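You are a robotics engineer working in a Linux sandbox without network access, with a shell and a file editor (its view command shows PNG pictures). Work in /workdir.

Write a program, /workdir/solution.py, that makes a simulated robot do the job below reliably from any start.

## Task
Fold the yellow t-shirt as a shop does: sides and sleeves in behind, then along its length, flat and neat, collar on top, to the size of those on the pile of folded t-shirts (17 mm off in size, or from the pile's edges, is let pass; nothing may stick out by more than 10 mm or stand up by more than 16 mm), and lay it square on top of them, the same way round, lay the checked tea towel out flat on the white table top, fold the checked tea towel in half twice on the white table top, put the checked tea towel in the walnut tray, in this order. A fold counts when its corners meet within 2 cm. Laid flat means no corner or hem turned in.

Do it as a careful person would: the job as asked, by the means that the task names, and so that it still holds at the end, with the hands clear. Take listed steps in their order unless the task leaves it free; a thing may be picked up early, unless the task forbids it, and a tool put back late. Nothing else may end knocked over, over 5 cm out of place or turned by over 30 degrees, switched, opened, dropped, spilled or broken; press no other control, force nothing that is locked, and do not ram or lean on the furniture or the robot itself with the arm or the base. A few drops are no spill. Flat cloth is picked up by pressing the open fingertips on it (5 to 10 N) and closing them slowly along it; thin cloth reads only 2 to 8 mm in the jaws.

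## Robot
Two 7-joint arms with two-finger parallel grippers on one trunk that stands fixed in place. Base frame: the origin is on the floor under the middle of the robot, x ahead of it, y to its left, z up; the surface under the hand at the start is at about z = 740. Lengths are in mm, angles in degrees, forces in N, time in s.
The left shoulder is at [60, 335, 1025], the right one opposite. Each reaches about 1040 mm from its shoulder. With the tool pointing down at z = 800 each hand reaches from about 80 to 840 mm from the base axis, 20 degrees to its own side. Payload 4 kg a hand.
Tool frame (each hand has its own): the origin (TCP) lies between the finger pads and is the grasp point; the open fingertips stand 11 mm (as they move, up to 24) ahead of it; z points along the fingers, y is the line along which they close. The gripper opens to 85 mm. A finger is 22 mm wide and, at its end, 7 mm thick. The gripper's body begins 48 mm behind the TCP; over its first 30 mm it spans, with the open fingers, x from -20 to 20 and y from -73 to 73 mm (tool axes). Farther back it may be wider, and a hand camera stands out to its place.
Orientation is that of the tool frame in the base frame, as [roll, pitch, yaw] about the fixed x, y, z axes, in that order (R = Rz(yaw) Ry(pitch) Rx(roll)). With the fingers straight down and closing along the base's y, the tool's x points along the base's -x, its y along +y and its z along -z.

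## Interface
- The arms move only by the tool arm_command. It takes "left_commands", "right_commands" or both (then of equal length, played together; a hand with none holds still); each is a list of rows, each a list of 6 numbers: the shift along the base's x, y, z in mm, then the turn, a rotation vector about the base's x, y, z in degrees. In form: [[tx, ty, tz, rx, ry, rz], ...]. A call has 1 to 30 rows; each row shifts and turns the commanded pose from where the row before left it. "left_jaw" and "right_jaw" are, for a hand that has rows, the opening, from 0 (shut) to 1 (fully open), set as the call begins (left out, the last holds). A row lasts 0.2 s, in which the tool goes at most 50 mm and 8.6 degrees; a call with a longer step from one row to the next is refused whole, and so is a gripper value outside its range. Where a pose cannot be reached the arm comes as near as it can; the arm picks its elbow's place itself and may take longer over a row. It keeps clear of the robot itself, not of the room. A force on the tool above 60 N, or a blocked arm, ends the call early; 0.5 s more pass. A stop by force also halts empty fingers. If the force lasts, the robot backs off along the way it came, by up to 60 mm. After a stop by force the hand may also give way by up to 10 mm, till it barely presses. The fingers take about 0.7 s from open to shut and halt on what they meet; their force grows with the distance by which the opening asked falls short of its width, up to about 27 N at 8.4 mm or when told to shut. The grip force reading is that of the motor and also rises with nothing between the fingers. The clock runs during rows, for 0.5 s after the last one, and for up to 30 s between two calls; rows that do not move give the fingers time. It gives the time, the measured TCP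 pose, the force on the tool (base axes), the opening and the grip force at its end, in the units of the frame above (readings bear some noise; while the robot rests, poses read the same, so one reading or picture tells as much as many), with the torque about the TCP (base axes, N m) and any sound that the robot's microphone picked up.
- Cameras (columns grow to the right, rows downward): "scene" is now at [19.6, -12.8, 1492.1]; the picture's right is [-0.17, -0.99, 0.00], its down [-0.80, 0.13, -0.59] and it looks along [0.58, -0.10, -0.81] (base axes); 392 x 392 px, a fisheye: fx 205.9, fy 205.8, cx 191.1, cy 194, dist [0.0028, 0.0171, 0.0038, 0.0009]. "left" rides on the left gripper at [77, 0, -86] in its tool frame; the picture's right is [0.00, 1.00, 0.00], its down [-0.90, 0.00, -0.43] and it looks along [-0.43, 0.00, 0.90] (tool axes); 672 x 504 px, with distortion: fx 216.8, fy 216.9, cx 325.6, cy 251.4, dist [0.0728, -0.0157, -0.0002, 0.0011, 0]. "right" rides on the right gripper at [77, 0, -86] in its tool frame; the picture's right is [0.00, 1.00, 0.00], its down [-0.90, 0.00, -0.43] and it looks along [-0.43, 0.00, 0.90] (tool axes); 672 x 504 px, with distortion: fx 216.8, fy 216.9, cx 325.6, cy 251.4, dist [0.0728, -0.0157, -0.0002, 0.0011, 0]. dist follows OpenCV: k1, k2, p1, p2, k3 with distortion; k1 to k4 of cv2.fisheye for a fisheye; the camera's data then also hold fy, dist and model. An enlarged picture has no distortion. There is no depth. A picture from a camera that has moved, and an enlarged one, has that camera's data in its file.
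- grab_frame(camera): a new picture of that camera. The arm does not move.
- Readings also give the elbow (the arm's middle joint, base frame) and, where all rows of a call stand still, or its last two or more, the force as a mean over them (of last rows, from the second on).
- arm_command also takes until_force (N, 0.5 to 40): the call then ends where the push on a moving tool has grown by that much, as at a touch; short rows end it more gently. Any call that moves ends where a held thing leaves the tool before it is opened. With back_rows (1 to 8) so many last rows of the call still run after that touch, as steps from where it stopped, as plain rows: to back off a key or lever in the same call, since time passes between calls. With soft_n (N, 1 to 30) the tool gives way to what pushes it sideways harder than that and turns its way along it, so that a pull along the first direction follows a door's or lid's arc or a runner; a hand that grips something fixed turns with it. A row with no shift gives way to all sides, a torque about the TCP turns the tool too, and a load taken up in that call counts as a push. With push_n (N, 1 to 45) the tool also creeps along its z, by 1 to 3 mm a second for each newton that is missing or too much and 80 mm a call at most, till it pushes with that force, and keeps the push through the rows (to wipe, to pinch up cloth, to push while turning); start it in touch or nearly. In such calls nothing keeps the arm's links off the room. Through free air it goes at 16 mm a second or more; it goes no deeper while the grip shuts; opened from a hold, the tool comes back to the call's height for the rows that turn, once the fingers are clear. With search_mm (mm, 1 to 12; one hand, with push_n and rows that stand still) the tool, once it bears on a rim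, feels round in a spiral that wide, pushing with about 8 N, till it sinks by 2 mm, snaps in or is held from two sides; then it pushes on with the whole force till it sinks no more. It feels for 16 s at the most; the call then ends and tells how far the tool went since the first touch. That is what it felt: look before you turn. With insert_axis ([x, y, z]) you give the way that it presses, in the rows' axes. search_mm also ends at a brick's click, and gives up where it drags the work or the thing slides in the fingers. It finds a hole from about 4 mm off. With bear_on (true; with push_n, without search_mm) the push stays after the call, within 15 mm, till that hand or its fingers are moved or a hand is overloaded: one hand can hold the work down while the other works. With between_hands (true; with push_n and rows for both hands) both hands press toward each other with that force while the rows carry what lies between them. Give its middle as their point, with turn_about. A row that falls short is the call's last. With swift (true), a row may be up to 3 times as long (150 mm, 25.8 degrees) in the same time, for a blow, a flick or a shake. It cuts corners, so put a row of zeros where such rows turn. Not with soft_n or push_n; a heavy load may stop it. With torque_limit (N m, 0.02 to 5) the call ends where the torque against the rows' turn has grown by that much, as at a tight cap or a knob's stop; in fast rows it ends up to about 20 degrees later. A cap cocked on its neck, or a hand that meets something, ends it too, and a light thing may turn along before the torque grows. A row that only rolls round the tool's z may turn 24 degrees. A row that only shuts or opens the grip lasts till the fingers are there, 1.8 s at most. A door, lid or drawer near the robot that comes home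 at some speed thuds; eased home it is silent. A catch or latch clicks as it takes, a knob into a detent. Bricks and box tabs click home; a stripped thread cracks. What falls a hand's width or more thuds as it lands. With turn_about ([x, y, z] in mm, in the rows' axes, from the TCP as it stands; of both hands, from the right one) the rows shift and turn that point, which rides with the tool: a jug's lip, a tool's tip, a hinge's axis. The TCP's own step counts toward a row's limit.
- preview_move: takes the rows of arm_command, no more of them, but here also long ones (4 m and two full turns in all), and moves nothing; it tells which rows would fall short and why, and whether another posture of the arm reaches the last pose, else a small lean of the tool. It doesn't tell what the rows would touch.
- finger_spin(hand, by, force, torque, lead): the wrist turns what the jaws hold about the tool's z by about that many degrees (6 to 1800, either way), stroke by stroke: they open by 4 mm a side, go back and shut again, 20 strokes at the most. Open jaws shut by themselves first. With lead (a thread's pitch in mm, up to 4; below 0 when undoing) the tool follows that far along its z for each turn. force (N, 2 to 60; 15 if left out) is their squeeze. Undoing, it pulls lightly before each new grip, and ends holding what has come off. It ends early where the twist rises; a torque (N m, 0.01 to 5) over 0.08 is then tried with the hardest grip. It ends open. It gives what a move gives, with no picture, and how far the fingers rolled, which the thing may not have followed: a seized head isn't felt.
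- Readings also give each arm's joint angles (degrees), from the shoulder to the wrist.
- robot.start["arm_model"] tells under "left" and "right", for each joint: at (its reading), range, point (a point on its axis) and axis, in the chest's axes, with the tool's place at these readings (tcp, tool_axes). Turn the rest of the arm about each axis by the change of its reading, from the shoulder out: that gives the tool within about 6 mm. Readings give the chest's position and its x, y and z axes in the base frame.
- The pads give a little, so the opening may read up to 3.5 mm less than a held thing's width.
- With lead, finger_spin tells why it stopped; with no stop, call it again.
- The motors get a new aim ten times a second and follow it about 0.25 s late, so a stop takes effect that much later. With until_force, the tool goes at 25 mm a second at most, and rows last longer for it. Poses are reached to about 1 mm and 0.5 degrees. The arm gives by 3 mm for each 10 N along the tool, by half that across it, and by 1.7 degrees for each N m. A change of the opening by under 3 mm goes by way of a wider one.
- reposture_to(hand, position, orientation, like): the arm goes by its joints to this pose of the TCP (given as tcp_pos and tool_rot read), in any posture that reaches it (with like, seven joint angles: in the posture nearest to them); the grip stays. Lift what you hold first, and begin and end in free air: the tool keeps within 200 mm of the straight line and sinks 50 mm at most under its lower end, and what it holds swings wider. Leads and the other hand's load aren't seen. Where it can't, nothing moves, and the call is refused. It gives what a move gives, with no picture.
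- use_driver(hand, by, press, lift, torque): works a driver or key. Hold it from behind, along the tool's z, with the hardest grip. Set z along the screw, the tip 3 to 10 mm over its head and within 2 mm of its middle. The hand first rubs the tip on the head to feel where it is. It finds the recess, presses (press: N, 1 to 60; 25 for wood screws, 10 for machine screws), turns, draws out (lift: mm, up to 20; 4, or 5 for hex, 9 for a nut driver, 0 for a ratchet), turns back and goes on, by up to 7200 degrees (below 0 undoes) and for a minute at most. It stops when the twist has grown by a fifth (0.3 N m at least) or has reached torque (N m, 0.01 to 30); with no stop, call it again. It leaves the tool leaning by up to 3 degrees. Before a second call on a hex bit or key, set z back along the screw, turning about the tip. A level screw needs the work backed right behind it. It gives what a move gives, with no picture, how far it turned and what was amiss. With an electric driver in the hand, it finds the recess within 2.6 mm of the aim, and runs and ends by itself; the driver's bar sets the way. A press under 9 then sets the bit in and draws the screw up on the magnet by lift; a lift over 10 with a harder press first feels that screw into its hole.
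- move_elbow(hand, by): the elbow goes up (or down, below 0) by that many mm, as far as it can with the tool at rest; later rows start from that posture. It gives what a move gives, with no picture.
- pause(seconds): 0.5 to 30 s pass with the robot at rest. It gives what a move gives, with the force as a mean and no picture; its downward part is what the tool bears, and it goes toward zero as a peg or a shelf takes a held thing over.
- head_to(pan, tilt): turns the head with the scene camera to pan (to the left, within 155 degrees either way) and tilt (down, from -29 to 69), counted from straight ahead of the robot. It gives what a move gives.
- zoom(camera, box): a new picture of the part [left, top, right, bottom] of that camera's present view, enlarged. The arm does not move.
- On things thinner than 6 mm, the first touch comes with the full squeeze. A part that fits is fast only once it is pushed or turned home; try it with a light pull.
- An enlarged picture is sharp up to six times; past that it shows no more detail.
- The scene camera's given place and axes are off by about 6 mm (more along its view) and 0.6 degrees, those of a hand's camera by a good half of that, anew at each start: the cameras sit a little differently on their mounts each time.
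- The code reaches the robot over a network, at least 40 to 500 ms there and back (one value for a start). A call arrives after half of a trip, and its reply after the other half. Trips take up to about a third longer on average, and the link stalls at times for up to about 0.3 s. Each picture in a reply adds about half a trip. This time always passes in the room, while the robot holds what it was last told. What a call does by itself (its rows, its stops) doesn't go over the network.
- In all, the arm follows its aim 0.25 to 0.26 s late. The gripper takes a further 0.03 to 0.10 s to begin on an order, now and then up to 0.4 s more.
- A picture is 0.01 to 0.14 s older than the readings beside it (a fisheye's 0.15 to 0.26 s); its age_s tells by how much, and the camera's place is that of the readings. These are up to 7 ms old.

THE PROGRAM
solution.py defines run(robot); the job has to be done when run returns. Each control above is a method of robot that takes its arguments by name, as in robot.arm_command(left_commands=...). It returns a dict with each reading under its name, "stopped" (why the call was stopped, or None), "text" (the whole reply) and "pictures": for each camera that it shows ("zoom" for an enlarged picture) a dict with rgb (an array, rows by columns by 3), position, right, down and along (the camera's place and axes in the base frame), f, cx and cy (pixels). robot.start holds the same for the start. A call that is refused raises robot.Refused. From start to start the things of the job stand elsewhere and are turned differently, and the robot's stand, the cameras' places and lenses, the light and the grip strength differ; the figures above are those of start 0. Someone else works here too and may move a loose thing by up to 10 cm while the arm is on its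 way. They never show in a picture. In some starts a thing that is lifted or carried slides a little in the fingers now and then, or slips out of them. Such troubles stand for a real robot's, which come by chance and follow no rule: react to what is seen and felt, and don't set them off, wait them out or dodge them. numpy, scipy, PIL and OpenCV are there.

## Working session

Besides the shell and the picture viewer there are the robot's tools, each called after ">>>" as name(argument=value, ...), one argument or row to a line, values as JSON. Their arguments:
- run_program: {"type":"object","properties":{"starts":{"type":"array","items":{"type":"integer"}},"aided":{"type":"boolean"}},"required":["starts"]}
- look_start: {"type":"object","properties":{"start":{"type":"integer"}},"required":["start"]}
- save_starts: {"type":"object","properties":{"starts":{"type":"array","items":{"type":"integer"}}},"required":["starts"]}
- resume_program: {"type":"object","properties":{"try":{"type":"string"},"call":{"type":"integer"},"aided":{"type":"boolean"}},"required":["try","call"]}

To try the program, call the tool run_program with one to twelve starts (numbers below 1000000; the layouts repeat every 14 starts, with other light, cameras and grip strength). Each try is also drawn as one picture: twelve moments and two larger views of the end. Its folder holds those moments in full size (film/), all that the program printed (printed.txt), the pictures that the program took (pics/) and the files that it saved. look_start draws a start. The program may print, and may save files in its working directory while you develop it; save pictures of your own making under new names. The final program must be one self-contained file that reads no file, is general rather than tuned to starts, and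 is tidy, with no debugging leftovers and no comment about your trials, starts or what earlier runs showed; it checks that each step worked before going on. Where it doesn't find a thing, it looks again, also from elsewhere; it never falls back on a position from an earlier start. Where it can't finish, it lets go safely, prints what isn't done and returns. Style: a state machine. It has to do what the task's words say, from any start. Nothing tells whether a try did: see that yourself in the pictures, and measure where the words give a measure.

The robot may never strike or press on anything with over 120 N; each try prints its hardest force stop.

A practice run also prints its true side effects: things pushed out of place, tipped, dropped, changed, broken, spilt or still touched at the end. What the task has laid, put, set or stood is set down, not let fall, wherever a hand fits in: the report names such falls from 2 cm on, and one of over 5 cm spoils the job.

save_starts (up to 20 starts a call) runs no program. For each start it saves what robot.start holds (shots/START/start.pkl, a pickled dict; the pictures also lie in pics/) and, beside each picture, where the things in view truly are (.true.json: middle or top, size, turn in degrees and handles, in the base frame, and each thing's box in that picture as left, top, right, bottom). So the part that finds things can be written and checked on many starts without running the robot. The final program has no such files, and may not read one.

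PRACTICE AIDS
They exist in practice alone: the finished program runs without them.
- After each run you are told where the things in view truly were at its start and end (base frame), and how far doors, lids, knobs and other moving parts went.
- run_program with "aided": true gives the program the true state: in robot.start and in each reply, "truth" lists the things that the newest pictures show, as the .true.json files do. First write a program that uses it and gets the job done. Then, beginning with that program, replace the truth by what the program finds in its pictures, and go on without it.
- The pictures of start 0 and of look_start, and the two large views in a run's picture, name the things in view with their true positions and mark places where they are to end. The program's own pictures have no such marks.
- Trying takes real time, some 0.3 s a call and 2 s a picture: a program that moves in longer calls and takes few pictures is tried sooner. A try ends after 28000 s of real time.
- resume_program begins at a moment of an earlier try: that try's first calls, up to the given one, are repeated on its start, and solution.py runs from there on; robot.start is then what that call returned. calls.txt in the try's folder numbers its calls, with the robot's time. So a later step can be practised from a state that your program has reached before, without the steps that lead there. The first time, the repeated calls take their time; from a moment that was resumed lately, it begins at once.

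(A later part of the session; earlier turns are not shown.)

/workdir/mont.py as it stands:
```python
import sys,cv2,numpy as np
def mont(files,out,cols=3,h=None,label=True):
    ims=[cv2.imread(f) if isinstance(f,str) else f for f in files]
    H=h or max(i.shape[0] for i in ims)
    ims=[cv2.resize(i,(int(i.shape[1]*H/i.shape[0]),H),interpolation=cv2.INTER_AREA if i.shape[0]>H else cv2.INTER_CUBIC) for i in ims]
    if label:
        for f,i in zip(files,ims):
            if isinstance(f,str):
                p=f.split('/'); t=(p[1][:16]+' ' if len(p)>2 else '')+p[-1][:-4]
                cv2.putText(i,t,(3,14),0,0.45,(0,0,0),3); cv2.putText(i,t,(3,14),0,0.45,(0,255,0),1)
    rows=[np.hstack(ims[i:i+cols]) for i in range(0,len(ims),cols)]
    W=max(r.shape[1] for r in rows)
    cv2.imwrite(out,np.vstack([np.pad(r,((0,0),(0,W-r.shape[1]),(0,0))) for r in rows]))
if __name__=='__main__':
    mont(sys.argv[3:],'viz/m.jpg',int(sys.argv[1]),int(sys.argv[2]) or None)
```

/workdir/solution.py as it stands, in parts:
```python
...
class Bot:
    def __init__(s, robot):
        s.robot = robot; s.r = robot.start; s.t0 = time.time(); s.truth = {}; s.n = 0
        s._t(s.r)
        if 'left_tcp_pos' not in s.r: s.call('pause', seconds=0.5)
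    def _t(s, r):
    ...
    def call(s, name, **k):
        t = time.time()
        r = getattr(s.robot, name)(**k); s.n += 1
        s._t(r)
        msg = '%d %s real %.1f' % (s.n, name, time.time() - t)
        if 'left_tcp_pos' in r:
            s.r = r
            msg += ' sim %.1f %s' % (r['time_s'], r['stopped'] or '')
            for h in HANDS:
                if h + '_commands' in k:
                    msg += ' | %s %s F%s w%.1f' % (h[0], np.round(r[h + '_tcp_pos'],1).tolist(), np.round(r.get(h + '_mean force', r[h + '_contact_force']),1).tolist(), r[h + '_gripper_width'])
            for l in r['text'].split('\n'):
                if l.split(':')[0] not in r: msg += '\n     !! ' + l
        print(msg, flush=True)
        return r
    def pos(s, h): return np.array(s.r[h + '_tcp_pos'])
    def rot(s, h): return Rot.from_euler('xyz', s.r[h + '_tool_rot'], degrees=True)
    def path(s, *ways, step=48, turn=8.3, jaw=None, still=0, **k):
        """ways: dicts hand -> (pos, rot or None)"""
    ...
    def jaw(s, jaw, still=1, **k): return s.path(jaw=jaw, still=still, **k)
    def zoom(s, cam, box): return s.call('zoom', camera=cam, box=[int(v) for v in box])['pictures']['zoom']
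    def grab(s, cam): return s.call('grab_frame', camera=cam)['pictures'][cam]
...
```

View /workdir/viz/m.jpg

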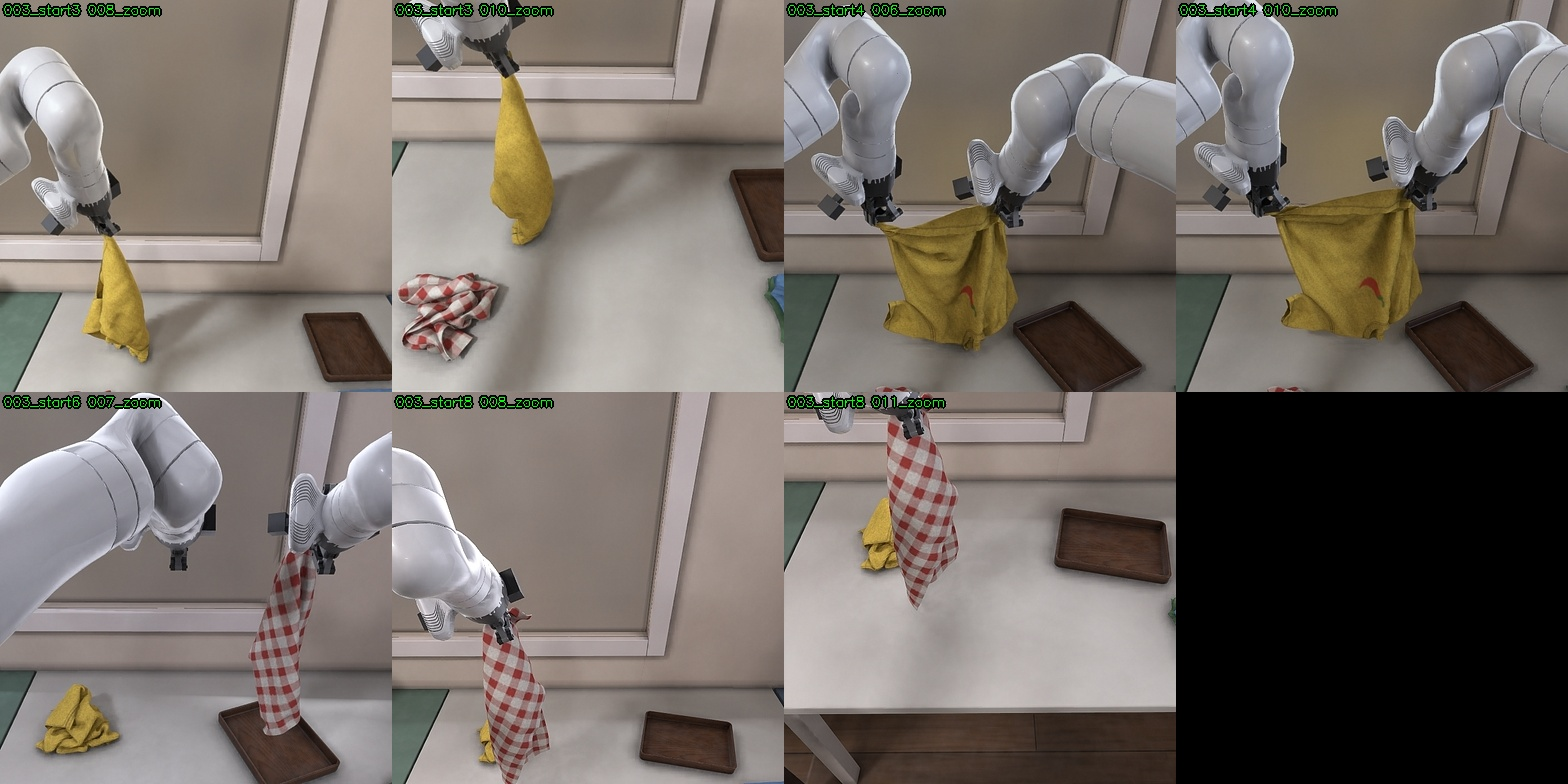

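```bash
cd /workdir; mkdir -p src
cat > src/a_geometry.py <<'EOF'
"""Fold a crumpled t-shirt onto its pile; spread a tea towel, fold it and put it in a tray."""
import itertools

import cv2
import numpy as np
from scipy import ndimage, optimize
from scipy.spatial import cKDTree
from scipy.spatial.transform import Rotation

HANDS = ("left", "right")
SIDE = {"left": 1.0, "right": -1.0}


class Setback(Exception):
    """A step did not work; the state machine lets go, looks again and retries."""


# ---------------------------------------------------------------- plane geometry

def norm(v):
    return np.linalg.norm(v, axis=-1)


def unit(v):
    v = np.asarray(v, float)
    return v / (norm(v)[..., None] + 1e-9)


def ray(degrees):
    a = np.radians(degrees)
    return np.stack([np.cos(a), np.sin(a)], axis=-1)


def heading(v):
    v = np.asarray(v, float)
    return np.degrees(np.arctan2(v[..., 1], v[..., 0]))


def wrap(degrees, period=360.0):
    return (degrees + period / 2) % period - period / 2


def left_of(v):
    return np.stack([-v[..., 1], v[..., 0]], axis=-1)


class Frame:
    """A place and a heading on the table."""

    def __init__(self, origin, angle):
        self.origin = np.array(origin[:2], float)
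        self.angle = float(angle)
        self.axes = np.array([ray(self.angle), ray(self.angle + 90)])

    def world(self, points):
        return self.origin + np.asarray(points, float) @ self.axes

    def local(self, points):
        return (np.asarray(points, float) - self.origin) @ self.axes.T


class Box(Frame):
    """A rectangle on the table; size[0] runs along its heading."""

    def __init__(self, origin, angle, size):
        super().__init__(origin, angle)
        self.size = np.array(size, float)

    def corners(self, margin=0.0):
        signs = np.array([[1, 1], [-1, 1], [-1, -1], [1, -1]])
        return self.world(signs * (self.size / 2 + margin))

    def beyond(self, points):
        """How far points lie outside the rectangle (negative inside)."""
        return (np.abs(self.local(points)) - self.size / 2).max(axis=-1)


def resample(polygon, step):
    """Evenly spaced points round a closed polygon."""
    loop = np.vstack([polygon, polygon[:1]])
    arc = np.r_[0, np.cumsum(norm(np.diff(loop, axis=0)))]
    at = np.linspace(0, arc[-1], max(8, round(arc[-1] / step)), endpoint=False)
    return np.c_[np.interp(at, arc, loop[:, 0]), np.interp(at, arc, loop[:, 1])]


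EOF
cat > src/b_motion.py <<'EOF'
# ---------------------------------------------------------------- arms
# A hand pose is [x, y, height, yaw, lean_x, lean_y]: the middle of the shut fingertips,
# their lowest point's height over the table, the heading of the camera's side, and the
# angle by which the fingers lean from straight down toward x and y.

SHOULDER = {hand: np.array([60.0, 335.0 * SIDE[hand], 1025.0]) for hand in HANDS}
UPPER_ARM, FOREARM, WRIST_TO_TIP, TCP_TO_TIP = 421.0, 314.0, 334.0, 24.0
MAX_STRETCH, MAX_WRIST_BEND = 712.0, 108.0
FULL_OPENING = 85.0
ROW_MM, ROW_DEG = 49.0, 8.4
EMPTY_JAWS = 0.7


def pose(xy, height, yaw, lean=(0.0, 0.0)):
    return np.array([xy[0], xy[1], height, yaw, lean[0], lean[1]], float)


def raised(p, by):
    return p + [0, 0, by, 0, 0, 0]


def pointing(lean):
    """Direction of the fingers for a lean."""
    a = np.radians(norm(lean))[..., None]
    return np.concatenate([unit(lean) * np.sin(a), -np.cos(a)], axis=-1)


def lean_rotation(lean):
    return Rotation.from_rotvec([lean[1], -lean[0], 0], degrees=True)


def tool_rotation(p):
    return lean_rotation(p[4:]) * Rotation.from_euler("xyz", [180, 0, p[3]], degrees=True)


def finger_dip(axes, opening=0.0):
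    """How far the lowest corner of a finger lies under the middle of the shut tips."""
    return 11 * abs(axes[2, 0]) + (opening / 2 + 7) * abs(axes[2, 1])


def finger_retreat(opening):
    """How far the fingertips draw back as the jaws open."""
    return max(0.0, 56.5 - np.sqrt(57.15 ** 2 - (opening / 2 - 5) ** 2))


class Arms:
    """Moves the fingertips of both hands along paths of hand poses."""

    def __init__(self, robot):
        self.robot = robot
        self.reading = robot.start
        self.table_z = 740.0
        self.at = {hand: np.zeros(6) for hand in HANDS}
        self.sync()

    # -- readings

    def call(self, name, **arguments):
        try:
            reply = getattr(self.robot, name)(**arguments)
        except self.robot.Refused as refusal:
            raise Setback(f"{name} was refused: {refusal}") from refusal
        if "left_tcp_pos" in reply:
            self.reading = reply
        return reply

    def measured(self, hand):
        """Middle of the shut fingertips and the tool's rotation, as read."""
        turn = Rotation.from_euler("xyz", self.reading[hand + "_tool_rot"], degrees=True)
        return self.reading[hand + "_tcp_pos"] + turn.apply([0, 0, TCP_TO_TIP]), turn

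    def sync(self, hands=HANDS):
        for hand in hands:
            tip, turn = self.measured(hand)
            axes = turn.as_matrix()
            lean = unit(axes[:2, 2]) * np.degrees(np.arccos(np.clip(-axes[2, 2], -1, 1)))
            yaw = heading((lean_rotation(lean).inv() * turn).apply([1, 0, 0]))
            roll = -SIDE[hand] * self.reading[hand + "_joint angles"][6]
            near = heading(tip - SHOULDER[hand]) + roll
            height = tip[2] - finger_dip(axes) - self.table_z
            self.at[hand] = pose(tip, height, near + wrap(yaw - near), lean)

    def width(self, hand):
        return self.reading[hand + "_gripper_width"]

    def force(self, hand):
        return np.array(self.reading.get(hand + "_mean force", self.reading[hand + "_contact_force"]))

    def holds(self, hand):
        return self.width(hand) > EMPTY_JAWS and self.reading[hand + "_finger_force"] > 5

    # -- a rough model of the arm, elbow up

    def posture(self, hand, p, lean):
        """Elbow, wrist and whether the arm reaches, for one or many leans."""
        fingers = pointing(lean)
        wrist = p[:3] + [0, 0, self.table_z] - WRIST_TO_TIP * fingers
        span = norm(wrist - SHOULDER[hand])[..., None]
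        out = (wrist - SHOULDER[hand]) / span
        up = unit([0, 0, 1] - out * out[..., 2:])
        along = np.minimum((span ** 2 + UPPER_ARM ** 2 - FOREARM ** 2) / (2 * span), UPPER_ARM)
        elbow = SHOULDER[hand] + out * along + up * np.sqrt(UPPER_ARM ** 2 - along ** 2)
        bend = (unit(wrist - elbow) * fingers).sum(axis=-1)
        return elbow, wrist, (span[..., 0] <= MAX_STRETCH) & (bend >= np.cos(np.radians(MAX_WRIST_BEND)))

    def within_reach(self, hand, p):
        """The pose, leaning away from the shoulder as much as the reach needs."""
        leans = p[4:] + np.arange(0, 95, 0.5)[:, None] * unit(p[:2] - SHOULDER[hand][:2])
        reaches = self.posture(hand, p, leans)[2]
        return np.r_[p[:4], leans[reaches.argmax() if reaches.any() else 120]]

    def spheres(self, hand, p):
        elbow, wrist, _ = self.posture(hand, p, p[4:])
        on_tool = np.array([[0, 0, -15, 22], [0, 35, -75, 35], [0, -35, -75, 35], [0, 0, -140, 45],
                            [0, 0, -200, 48], [0, 0, -265, 50], [80, 0, -115, 32], [60, 0, -190, 45]])
        centres = tool_rotation(p).apply(on_tool[:, :3]) + p[:3] + [0, 0, self.table_z]
        forearm = np.linspace(wrist, elbow, 5)
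        return np.vstack([centres, forearm]), np.r_[on_tool[:, 3], [58] * 5]

    def gap(self, poses):
        """Room between the two arms."""
        (a, ra), (b, rb) = (self.spheres(hand, poses[hand]) for hand in HANDS)
        return (norm(a[:, None] - b) - ra[:, None] - rb).min()

    # -- moving

    def tcp(self, p):
        turn = tool_rotation(p)
        axes = turn.as_matrix()
        return p[:3] + [0, 0, self.table_z + finger_dip(axes)] - TCP_TO_TIP * axes[:, 2], turn

    def row(self, a, b):
        (from_place, from_turn), (to_place, to_turn) = self.tcp(a), self.tcp(b)
        return np.r_[to_place - from_place, (to_turn * from_turn.inv()).as_rotvec(degrees=True)]

    def rows(self, path, hands, scale=1.0):
        """Rows for a path: a list of {hand: pose, "step": mm a row}. Also its last poses."""
        rows = {hand: [] for hand in hands}
        aim = {hand: self.at[hand] for hand in hands}
        now = dict(aim)
        for way in path:
            goal = {hand: way.get(hand, aim[hand]) for hand in hands}
            travel = max(norm(goal[hand][:3] - aim[hand][:3]) for hand in hands)
            count = max(1, int(np.ceil(travel / way.get("step", ROW_MM * scale))))
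            for _ in range(6):
                poses = {hand: [now[hand]] + [self.within_reach(hand, p) for p in
                                              np.linspace(aim[hand], goal[hand], count + 1)[1:]]
                         for hand in hands}
                steps = np.array([[self.row(a, b) for a, b in itertools.pairwise(poses[hand])]
                                  for hand in hands])
                load = np.maximum(norm(steps[..., :3]) / ROW_MM, norm(steps[..., 3:]) / ROW_DEG)
                load = load.max(axis=0) / scale
                if np.median(load) <= 1:
                    break
                count = int(np.ceil(count * np.median(load) * 1.02))
            for hand, of_hand in zip(hands, steps):
                for step, parts in zip(of_hand, np.maximum(1, np.ceil(load)).astype(int)):
                    rows[hand] += [(step / parts).tolist()] * parts
            aim, now = goal, {hand: poses[hand][-1] for hand in hands}
        return rows, now

    def move(self, *path, jaws=None, rest=0, **options):
        """Follow a path, then rest for some rows. jaws: {hand: opening in mm}, set first."""
        jaws = jaws or {}
        hands = [hand for hand in HANDS if hand in jaws or any(hand in way for way in path)]
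        rows, end = self.rows(path, hands, 2.9 if options.get("swift") else 1.0)
        rows = {hand: rows[hand] + [[0.0] * 6] * rest for hand in hands}
        openings = {hand + "_jaw": float(np.clip(w / FULL_OPENING, 0, 1)) for hand, w in jaws.items()}
        for first in range(0, len(rows[hands[0]]), 30):
            commands = {hand + "_commands": rows[hand][first:first + 30] for hand in hands}
            reply = self.call("arm_command", **commands, **openings, **options)
            openings = {}
            fell_short = "out of reach" in reply["text"]
            if reply["stopped"] or fell_short:
                self.sync(hands)
                if "until_force" in options and not fell_short:
                    return reply
                raise Setback(reply["stopped"] or "a hand fell short of its path")
        self.at.update(end)
        if "push_n" in options:
            self.sync(hands)
        return self.reading

    def can_follow(self, path):
        hands = [hand for hand in HANDS if any(hand in way for way in path)]
        coarse = [{hand: way[hand] for hand in hands if hand in way} for way in path]
        for scale in (4, 8, 16):
            rows, _ = self.rows(coarse, hands, scale)
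            if len(rows[hands[0]]) <= 30:
                break
        reply = self.call("preview_move", **{hand + "_commands": rows[hand][:30] for hand in hands})
        return "fall short" not in reply["text"]

    def rest_pose(self, hand):
        return pose([380, 520 * SIDE[hand]], 230, 0)

    def reset_posture(self, hand):
        """Go by the joints to the resting pose, with the wrist in the middle of its range."""
        place, turn = self.tcp(self.rest_pose(hand))
        self.call("reposture_to", hand=hand, position=place.tolist(),
                  orientation=turn.as_euler("xyz", degrees=True).tolist(),
                  like=[-30, 12, 0, 102, 0, 66, 30])
        self.sync([hand])

    def withdraw(self, hands=HANDS):
        """Take the hands up and out of the head camera's view."""
        away = [hand for hand in hands if norm(self.at[hand] - self.rest_pose(hand)) > 8]
        if away:
            self.move({hand: raised(self.at[hand], max(0, 130 - self.at[hand][2])) for hand in away},
                      {hand: self.rest_pose(hand) for hand in away})
        for hand in away:
            elbow = self.posture(hand, self.at[hand], self.at[hand][4:])[0]
            joints = self.reading[hand + "_joint angles"]
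            if norm(elbow - self.reading[hand + "_elbow"]) > 70 or abs(joints[2]) > 60 or joints[5] < 0:
                self.reset_posture(hand)

    # -- choosing hands and wrist angles

    def variants(self, hand, track, slack):
        """(cost, track) for the ways a hand can pinch at track[0] and follow the rest."""
        found = []
        for twist in sorted({0, slack / 2, -slack / 2, slack, -slack}, key=abs):
            for half_turns in range(-3, 4):
                turned = np.array(track) + [0, 0, 0, twist + 180 * half_turns, 0, 0]
                roll = np.abs(turned[:, 3] - heading(turned[:, :2] - SHOULDER[hand][:2])).max()
                if roll > 160:
                    continue
                camera = ray(turned[0, 3])
                tilts = np.arange(-26.0, 56.0)
                miss = np.abs(tilts - turned[0, 4:] @ camera)
                miss[~self.posture(hand, turned[0], tilts[:, None] * camera)[2]] = np.inf
                if np.isinf(miss.min()):
                    continue
                turned[0, 4:] = tilts[miss.argmin()] * camera
                forced = norm(self.within_reach(hand, turned[-1]) - turned[-1])
                cost = 0.5 * abs(twist) + miss.min() + 0.7 * forced + 0.05 * roll + max(0, roll - 125)
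                found.append((cost, turned))
        return sorted(found, key=lambda variant: variant[0])[:4]

    def plans(self, tracks, slack=20.0, hands=HANDS):
        """(cost, {hand: track}) for one or two equally long tracks, cheapest first."""
        found = []
        for order in itertools.permutations(hands, len(tracks)):
            options = [self.variants(hand, track, slack) for hand, track in zip(order, tracks)]
            for choice in itertools.product(*options):
                plan = {hand: track for hand, (_, track) in zip(order, choice)}
                cost = sum(c for c, _ in choice)
                if len(plan) == 2:
                    gap = min(self.gap({hand: self.within_reach(hand, plan[hand][i]) for hand in HANDS})
                              for i in {0, len(tracks[0]) // 2, len(tracks[0]) - 1})
                    cost += 0.5 * max(0, 50 - gap) + 3 * max(0, 10 - gap)
                found.append((cost, plan))
        return sorted(found, key=lambda plan: plan[0])

    def choose(self, tracks, slack=20.0, hands=HANDS, hover=110.0):
        """The cheapest plan that the robot says it can follow."""
        for _, plan in self.plans(tracks, slack, hands)[:6]:
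            if self.can_follow([{hand: raised(plan[hand][0], hover) for hand in plan}] + as_path(plan)):
                return plan
        raise Setback("no way to reach that")

    # -- cloth

    def pinch(self, poses, opening=36.0, hover=110.0, press=7.0):
        """Press the open fingertips on the cloth and shut them along it."""
        drop = finger_retreat(opening)
        self.move({hand: raised(p, hover) for hand, p in poses.items()},
                  {hand: raised(p, 14 - drop) for hand, p in poses.items()},
                  {hand: raised(p, 2 - drop) for hand, p in poses.items()},
                  jaws=dict.fromkeys(poses, opening))
        self.move({hand: self.at[hand] for hand in poses}, rest=2, push_n=press)
        self.move(jaws=dict.fromkeys(poses, 0), rest=1, push_n=press)
        self.check_hold(poses)

    def check_hold(self, hands):
        for hand in hands:
            if not self.holds(hand):
                raise Setback(f"the {hand} hand is empty")

    def let_go(self, hands, opening=30.0, away=None):
        """Open the jaws and draw the fingers out, shifting by away[hand] on the way up."""
        away = away or {}
        axes = {hand: tool_rotation(self.at[hand]).as_matrix() for hand in hands}
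        self.move({hand: raised(self.at[hand], finger_dip(axes[hand], opening) - finger_dip(axes[hand]))
                   for hand in hands}, jaws=dict.fromkeys(hands, opening), rest=1)
        out = {hand: self.at[hand] + pose(away.get(hand, (0, 0)), 12, 0) for hand in hands}
        self.move({**out, "step": 20}, {hand: raised(p, 80) for hand, p in out.items()})


def as_path(plan, first=0, last=None, **extra):
    """The waypoints of a plan as a path."""
    count = len(next(iter(plan.values())))
    return [{**{hand: track[i] for hand, track in plan.items()}, **extra} for i in range(count)[first:last]]


EOF
cat > dev/harness.py <<'EOF'
# ---- development harness
import time, pickle, json, traceback
SH, TW = 'yellow t-shirt', 'checked tea towel'
LOG = open('log.txt', 'a')
def log(*a):
    print(*a, file=LOG, flush=True)
def rnd(v, n=0):
    v = np.round(np.asarray(v, float), n)
    return (v.astype(int) if n == 0 else v).tolist()
class Spy:
    def __init__(s, robot):
        s._r = robot; s.start = robot.start; s.Refused = robot.Refused; s.truth = {}; s.n = 0; s.t0 = time.time()
        s._t(robot.start)
    def _t(s, r):
        for t in r.get('truth') or []: s.truth[t['name']] = t
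    def show(s, name):
        t = s.truth.get(name)
        if t: log('   T', name[:6], {k: rnd(t[k], 2 if k == 'lies_open' else 0) for k in ('own_corners', 'neck', 'lies_open', 'top_z', 'corners', 'centre', 'yaw') if k in t})
    def __getattr__(s, name):
        f = getattr(s._r, name)
        def g(**k):
            t = time.time()
            try: r = f(**k)
            except s.Refused as e:
                log('REFUSED', name, e); raise
            s.n += 1; s._t(r)
            msg = '%d %s real %.1f (%.0f)' % (s.n, name, time.time() - t, time.time() - s.t0)
            if 'left_tcp_pos' in r:
                n = max([len(v) for a, v in k.items() if a.endswith('commands')] + [0])
                msg += ' sim %.1f rows %d %s %s' % (r['time_s'], n, {a: (round(v, 2) if isinstance(v, float) else v) for a, v in k.items() if not isinstance(v, list)} or '', r['stopped'] or '')
                for h in HANDS:
                    if h + '_commands' in k or k.get('hand') == h:
                        msg += '\n      %s %s F%s w%.1f g%.0f q%s' % (h[0], rnd(r[h + '_tcp_pos'], 1), rnd(r.get(h + '_mean force', r[h + '_contact_force']), 1), r[h + '_gripper_width'], r[h + '_finger_force'], rnd(r[h + '_joint angles']))
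                for l in r['text'].split('\n'):
                    if not l.startswith(('left_', 'right_', 'time_s', 'chest', 'head', 'left joints', 'right joints', 'stopped')): msg += '\n     !! ' + l
            elif name == 'preview_move': msg += ' ' + r['text']
            for c, p in r['pictures'].items():
                cv2.imwrite('c%03d_%s.png' % (s.n, k.get('camera', c)), p['rgb'][:, :, ::-1])
                json.dump({a: (np.asarray(v).tolist()) for a, v in p.items() if a != 'rgb'}, open('c%03d_%s.json' % (s.n, k.get('camera', c)), 'w'))
            log(msg)
            return r
        return g
SHIRT_XY = [(770,341),(789,308),(799,521),(796,297),(786,136),(809,328),(794,323),(778,440),(787,250),(785,367),(787,184),(773,509),(780,293),(793,504)]
def start_number():
    import os, re
    return int(re.search(r'start(\d+)', os.getcwd()).group(1))
EOF
cat > build.sh <<'EOF'
#!/bin/bash
cd /workdir
if [ "$1" = final ]; then cat src/*.py > solution.py; else cat src/*.py dev/harness.py "$@" > solution.py; fi
python3 -c "import solution" && wc -l solution.py; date
EOF
chmod +x build.sh
cat > dev/e2.py <<'EOF'
def fish(p, pts):
    d = np.asarray(pts, float) - p['position']
    x, y, z = d @ p['right'], d @ p['down'], d @ p['along']
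    r = np.hypot(x, y); th = np.arctan2(r, z); k = p['dist']
    td = th * (1 + k[0] * th**2 + k[1] * th**4 + k[2] * th**6 + k[3] * th**8)
    return np.stack([p['cx'] + p['f'] * td * x / r, p['cy'] + p['fy'] * td * y / r], -1)

def run(robot):
    robot = Spy(robot)
    try: exp(robot)
    except Exception: log(traceback.format_exc()); print(traceback.format_exc()[-200:])

def exp(robot):
    s = start_number(); A = Arms(robot); T = robot.truth
    for h in HANDS: A.reset_posture(h)
    A.call('head_to', pan=0, tilt=50)
    P = A.call('grab_frame', camera='scene')['pictures']['scene']
    def zoom(pts):
        u = fish(P, pts); lo, hi = u.min(0), u.max(0); c = (lo + hi) / 2; r = max((hi - lo).max() / 2, 20)
        return A.call('zoom', camera='scene', box=[int(v) for v in np.clip(np.r_[c - r, c + r], 0, 392)])
    def zarea(x0, x1, y0, y1, z=0): return zoom([[x, y, 740 + z] for x in (x0, x1) for y in (y0, y1)])
    zarea(330, 1060, -50, 750); zarea(330, 1060, -820, -20); zarea(330, 1060, -400, 400)
    for n in T:
        if 'fold' in n or 'tray' in n: robot.show(n)
    yc = T['white table top']['top'][1]
    A.move({'left': pose([420, yc + 120], 60, 0), 'right': pose([420, yc - 150], 60, 0)}, jaws={h: 0 for h in HANDS}, rest=2)
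    for h in HANDS: zoom([A.measured(h)[0] + d for d in (-30, 30)])
    A.move({'left': pose([660, yc + 120], 60, 0), 'right': pose([660, yc - 150], 60, 0)}, rest=2)
    for h in HANDS: zoom([A.measured(h)[0] + d for d in (-30, 30)])
    A.withdraw()
    y0 = {1: -30, 3: -70, 12: -80, 8: -20, 7: 60, 11: 130}[s % 14]
    def look(name):
        A.withdraw(); zarea(350, 950, y0 - 300, y0 + 300); robot.show(name)
        return np.array(T[name]['own_corners'])[:, :2]
    def hanglook(name):
        m = (A.measured('left')[0] + A.measured('right')[0]) / 2
        zoom([m + [0, -280, 30], m + [0, 280, 30], m + [0, 0, -500]]); robot.show(name)
    def two_hand(name, a, b, yaws, span0, span1, hang, xend, shake, opening=36, drag=110):
        if a[1] < b[1]: a, b, yaws = b, a, yaws[::-1]
        plan = A.choose([[pose(a, 2, yaws[0])], [pose(b, 2, yaws[1])]], slack=30)
        A.pinch({h: t[0] for h, t in plan.items()}, opening=opening, hover=130)
        turn = wrap(90 - heading(plan['left'][0][:2] - plan['right'][0][:2]))
        yaw = {h: plan[h][0][3] + turn for h in HANDS}
        def pair(x, z, span, **k): return {**{h: pose([x, y0 + SIDE[h] * span / 2], z, yaw[h]) for h in HANDS}, **k}
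        xs = min(930, xend + hang + drag)
        A.move({h: raised(A.at[h], 150) for h in HANDS}, pair(xs - 80, hang + 50, span0)); A.check_hold(HANDS)
        hanglook(name)
        A.move(pair(xs - 80, hang + 50, span1, step=5), until_force=3)
        span = norm(A.at['left'][:2] - A.at['right'][:2]); log('SPAN', span)
        if shake:
            A.move(pair(xs - 80, hang + 130, span - 20), {}, pair(xs - 80, hang + 40, span - 20), {}, pair(xs - 80, hang + 130, span - 20), {}, pair(xs - 80, hang + 50, span - 20), swift=True)
        hanglook(name); span -= 8
        A.move(pair(xs + 30, hang + 25, span), {}, pair(xs - 90, hang - 50, span, step=40), pair(xend + 90, 50, span), pair(xend, 6, span, step=30))
        zarea(350, 950, y0 - 300, y0 + 300); robot.show(name)
        A.let_go(HANDS, away={h: np.array([-15, 10 * SIDE[h]]) for h in HANDS})
    def detail():
        A.move({'left': pose([560, y0], 330, 180)})
        A.call('grab_frame', camera='left'); A.call('zoom', camera='left', box=[140, 10, 520, 295])
    if s in (1, 3, 12, 15, 17, 26):
        c = np.array(T[SH]['own_corners'])[:, :2]; F = Frame(c[0], heading(c[1] - c[0]))
        m = np.array(T[SH]['centre'][:2])
        zarea(m[0] - 140, m[0] + 200, m[1] - 150, m[1] + 170)
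        if s < 14:
            m = F.world([90, -35])
            plan = A.choose([[pose(m, 12, 0), pose([m[0] + 20, y0 + 60], 20, 0), pose([640, y0], 14, 90 - F.angle)]], hands=['left'], hover=150)
            p = plan['left'][0]
            A.move({'left': raised(p, 150)}, {'left': raised(p, 40)}, {'left': p, 'step': 20}, jaws={'left': 85}); A.move(jaws={'left': 0}, rest=1)
            A.move(*as_path(plan, 1)); A.let_go(['left'], 70)
        else:
            tip = F.world([-18, -10])
            plan = A.choose([[pose(tip, 4, F.angle + 90), pose([tip[0] + 10, tip[1] - 100], 30, F.angle + 90), pose([690, y0 - 60], 6, 180)]], hands=['left'], slack=90, hover=150)
            A.pinch({'left': plan['left'][0]}, 45, hover=150)
            A.move(*as_path(plan, 1)); A.let_go(['left'])
        c = look(SH); d = unit(c[1] - c[0])
        two_hand(SH, c[0] + 6 * d + [6, 0], c[1] - 10 * d + [4, 0], [0, 0], 250, 380, 420, 430, s in (3, 17), 44)
        c = look(SH); F = Frame((c[0] + c[1]) / 2, heading(np.array(T[SH]['neck'][:2]) - (c[0] + c[1]) / 2))
        y = {1: 0, 3: 90, 12: 45, 15: -45, 17: 0, 26: 90}[s]
        two_hand(SH, c[0] + np.array([15, 15]) @ F.axes, c[1] + np.array([15, -15]) @ F.axes, [F.angle + y, F.angle - y], 250, 380, 420, 430, s in (3, 17), 30)
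        look(SH); detail()
    else:
        c = np.array(T[TW]['own_corners'])[:, :2]; m = np.array(T[TW]['centre'][:2])
        zarea(m[0] - 140, m[0] + 180, m[1] - 150, m[1] + 170)
        d = unit(m - c[3]); a = heading(d)
        y = {7: 0, 11: 90, 21: 90, 25: 0, 29: 0, 31: 90}[s]
        plan = A.choose([[pose(c[3] + 24 * d, 2, a + y)]], hands=['left'])
        A.pinch({'left': plan['left'][0]})
        y = A.at['left'][3]
        A.move({'left': raised(A.at['left'], 150)}, {'left': pose([560, y0 + 100], 600, y / 2)}, {'left': pose([560, y0 - 200], 590, 0)}, rest=3)
        m = A.measured('left')[0]; zoom([m + [0, -150, 30], m + [0, 150, 30], m + [0, 0, -600]]); robot.show(TW)
        A.move({'left': pose([560, y0 - 100], 510, 0)}, {'left': pose([540, y0 + 330], 60, 0)}, {'left': pose([540, y0 + 400], 6, 0), 'step': 30})
        A.let_go(['left'], away={'left': np.array([0, 20])})
        A.withdraw(); zarea(350, 750, y0 - 200, y0 + 150); zarea(350, 750, y0 + 100, y0 + 450)
        c = look(TW); m = np.array(T[TW]['centre'][:2])
        j = {7: 1, 11: 1, 21: 1, 25: 2, 29: 0, 31: 1}[s]
        def inward(i): return c[i] + 22 * unit(m - c[i])
        two_hand(TW, inward(3), inward(j), [0, 0], {1: 450, 2: 220, 0: 360}[j], 620, {1: 260, 2: 460, 0: 300}[j], 420, False)
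        c = look(TW); m = np.array(T[TW]['centre'][:2])
        zarea(350, 800, y0 - 300, y0 + 20); zarea(350, 800, y0 - 20, y0 + 300)
        if j == 1:
            i, j = {7: (3, 0), 11: (3, 2), 21: (1, 2), 31: (1, 0)}[s]
            short = i + j in (1, 5)
            two_hand(TW, inward(i), inward(j), [0, 0], 220 if short else 360, 620, 460 if short else 300, 420, False)
            look(TW)
        detail()
EOF
./build.sh dev/e2.py
cat > dev/fake.py <<'EOF'
import pickle, json, numpy as np, sys, os
from scipy.spatial.transform import Rotation as R
class Fake:
    class Refused(Exception): pass
    def __init__(s, n):
        s.start = pickle.load(open(f'/workdir/shots/{n%14}/start.pkl','rb')); s.r = dict(s.start); s.t = 0
        s.start['truth'] = sum([json.load(open(f'/workdir/shots/{n%14}/pics/000_{c}.true.json'))['things'] for c in ('scene','left','right')], [])
    def _o(s): return dict(s.r, pictures={}, time_s=s.t)
    def arm_command(s, **k):
        for h in ('left','right'):
            rows = k.get(h+'_commands', []); assert len(rows) <= 30
            for r in rows:
                m = 3 if k.get('swift') else 1
                assert np.linalg.norm(r[:3]) <= 50*m and np.linalg.norm(r[3:]) <= 8.6*m, r
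                s.r[h+'_tcp_pos'] = list(np.add(s.r[h+'_tcp_pos'], r[:3]))
                s.r[h+'_tool_rot'] = list((R.from_rotvec(r[3:],degrees=True)*R.from_euler('xyz',s.r[h+'_tool_rot'],degrees=True)).as_euler('xyz',degrees=True))
            if h+'_jaw' in k: s.r[h+'_gripper_width'] = max(3, 85*k[h+'_jaw']); s.r[h+'_finger_force'] = 27*(k[h+'_jaw']==0)
        s.t += 0.7 + 0.2*max(len(k.get(h+'_commands', [])) for h in ('left','right'))
        return s._o()
    def reposture_to(s, hand, position, orientation, like):
        s.r[hand+'_tcp_pos'] = position; s.r[hand+'_tool_rot'] = orientation; s.r[hand+'_joint angles'] = like; return s._o()
    def head_to(s, **k): return s._o()
    def pause(s, **k): return s._o()
    def preview_move(s, **k): return dict(text='ok', stopped=None, pictures={})
    def grab_frame(s, camera): return dict(text='ok', stopped=None, pictures={camera: s.start['pictures'][camera]})
    def zoom(s, camera, box): return dict(text='ok', stopped=None, pictures={'zoom': s.start['pictures'][camera]})
if __name__ == '__main__':
    for n in map(int, sys.argv[1:]):
        d = f'/tmp/fake_start{n}'; os.system(f'rm -rf {d}; mkdir {d}'); os.chdir(d)
        g = {'__name__': 'sol'}; exec(compile(open('/workdir/solution.py').read(), '/workdir/solution.py', 'exec'), g); f = Fake(n); g['run'](f); print(n, 'sim', f.t)
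EOF
time python3 dev/fake.py 1 3 12 15 17 26 7 11 21 25 29 31
```

```text
530 solution.py
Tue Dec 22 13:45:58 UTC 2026
1 sim 75.8
lan = A.choose([[pose(a, 2, yaws[0])], [pose(b, 2, yaws[1])]], slack=30)
  File "/workdir/solution.py", line 345, in choose
    raise Setback("no way to reach that")
sol.Setback: no way to reach that

3 sim 49.30000000000001
12 sim 77.19999999999999
15 sim 77.69999999999999
17 sim 82.89999999999999
lan = A.choose([[pose(a, 2, yaws[0])], [pose(b, 2, yaws[1])]], slack=30)
  File "/workdir/solution.py", line 345, in choose
    raise Setback("no way to reach that")
sol.Setback: no way to reach that

26 sim 48.500000000000014
7 sim 84.39999999999999
11 sim 91.1
21 sim 90.49999999999999
25 sim 65.2
29 sim 60.5
31 sim 96.60000000000001
real	0m4.190s
user	0m4.181s
sys	0m0.187s
```

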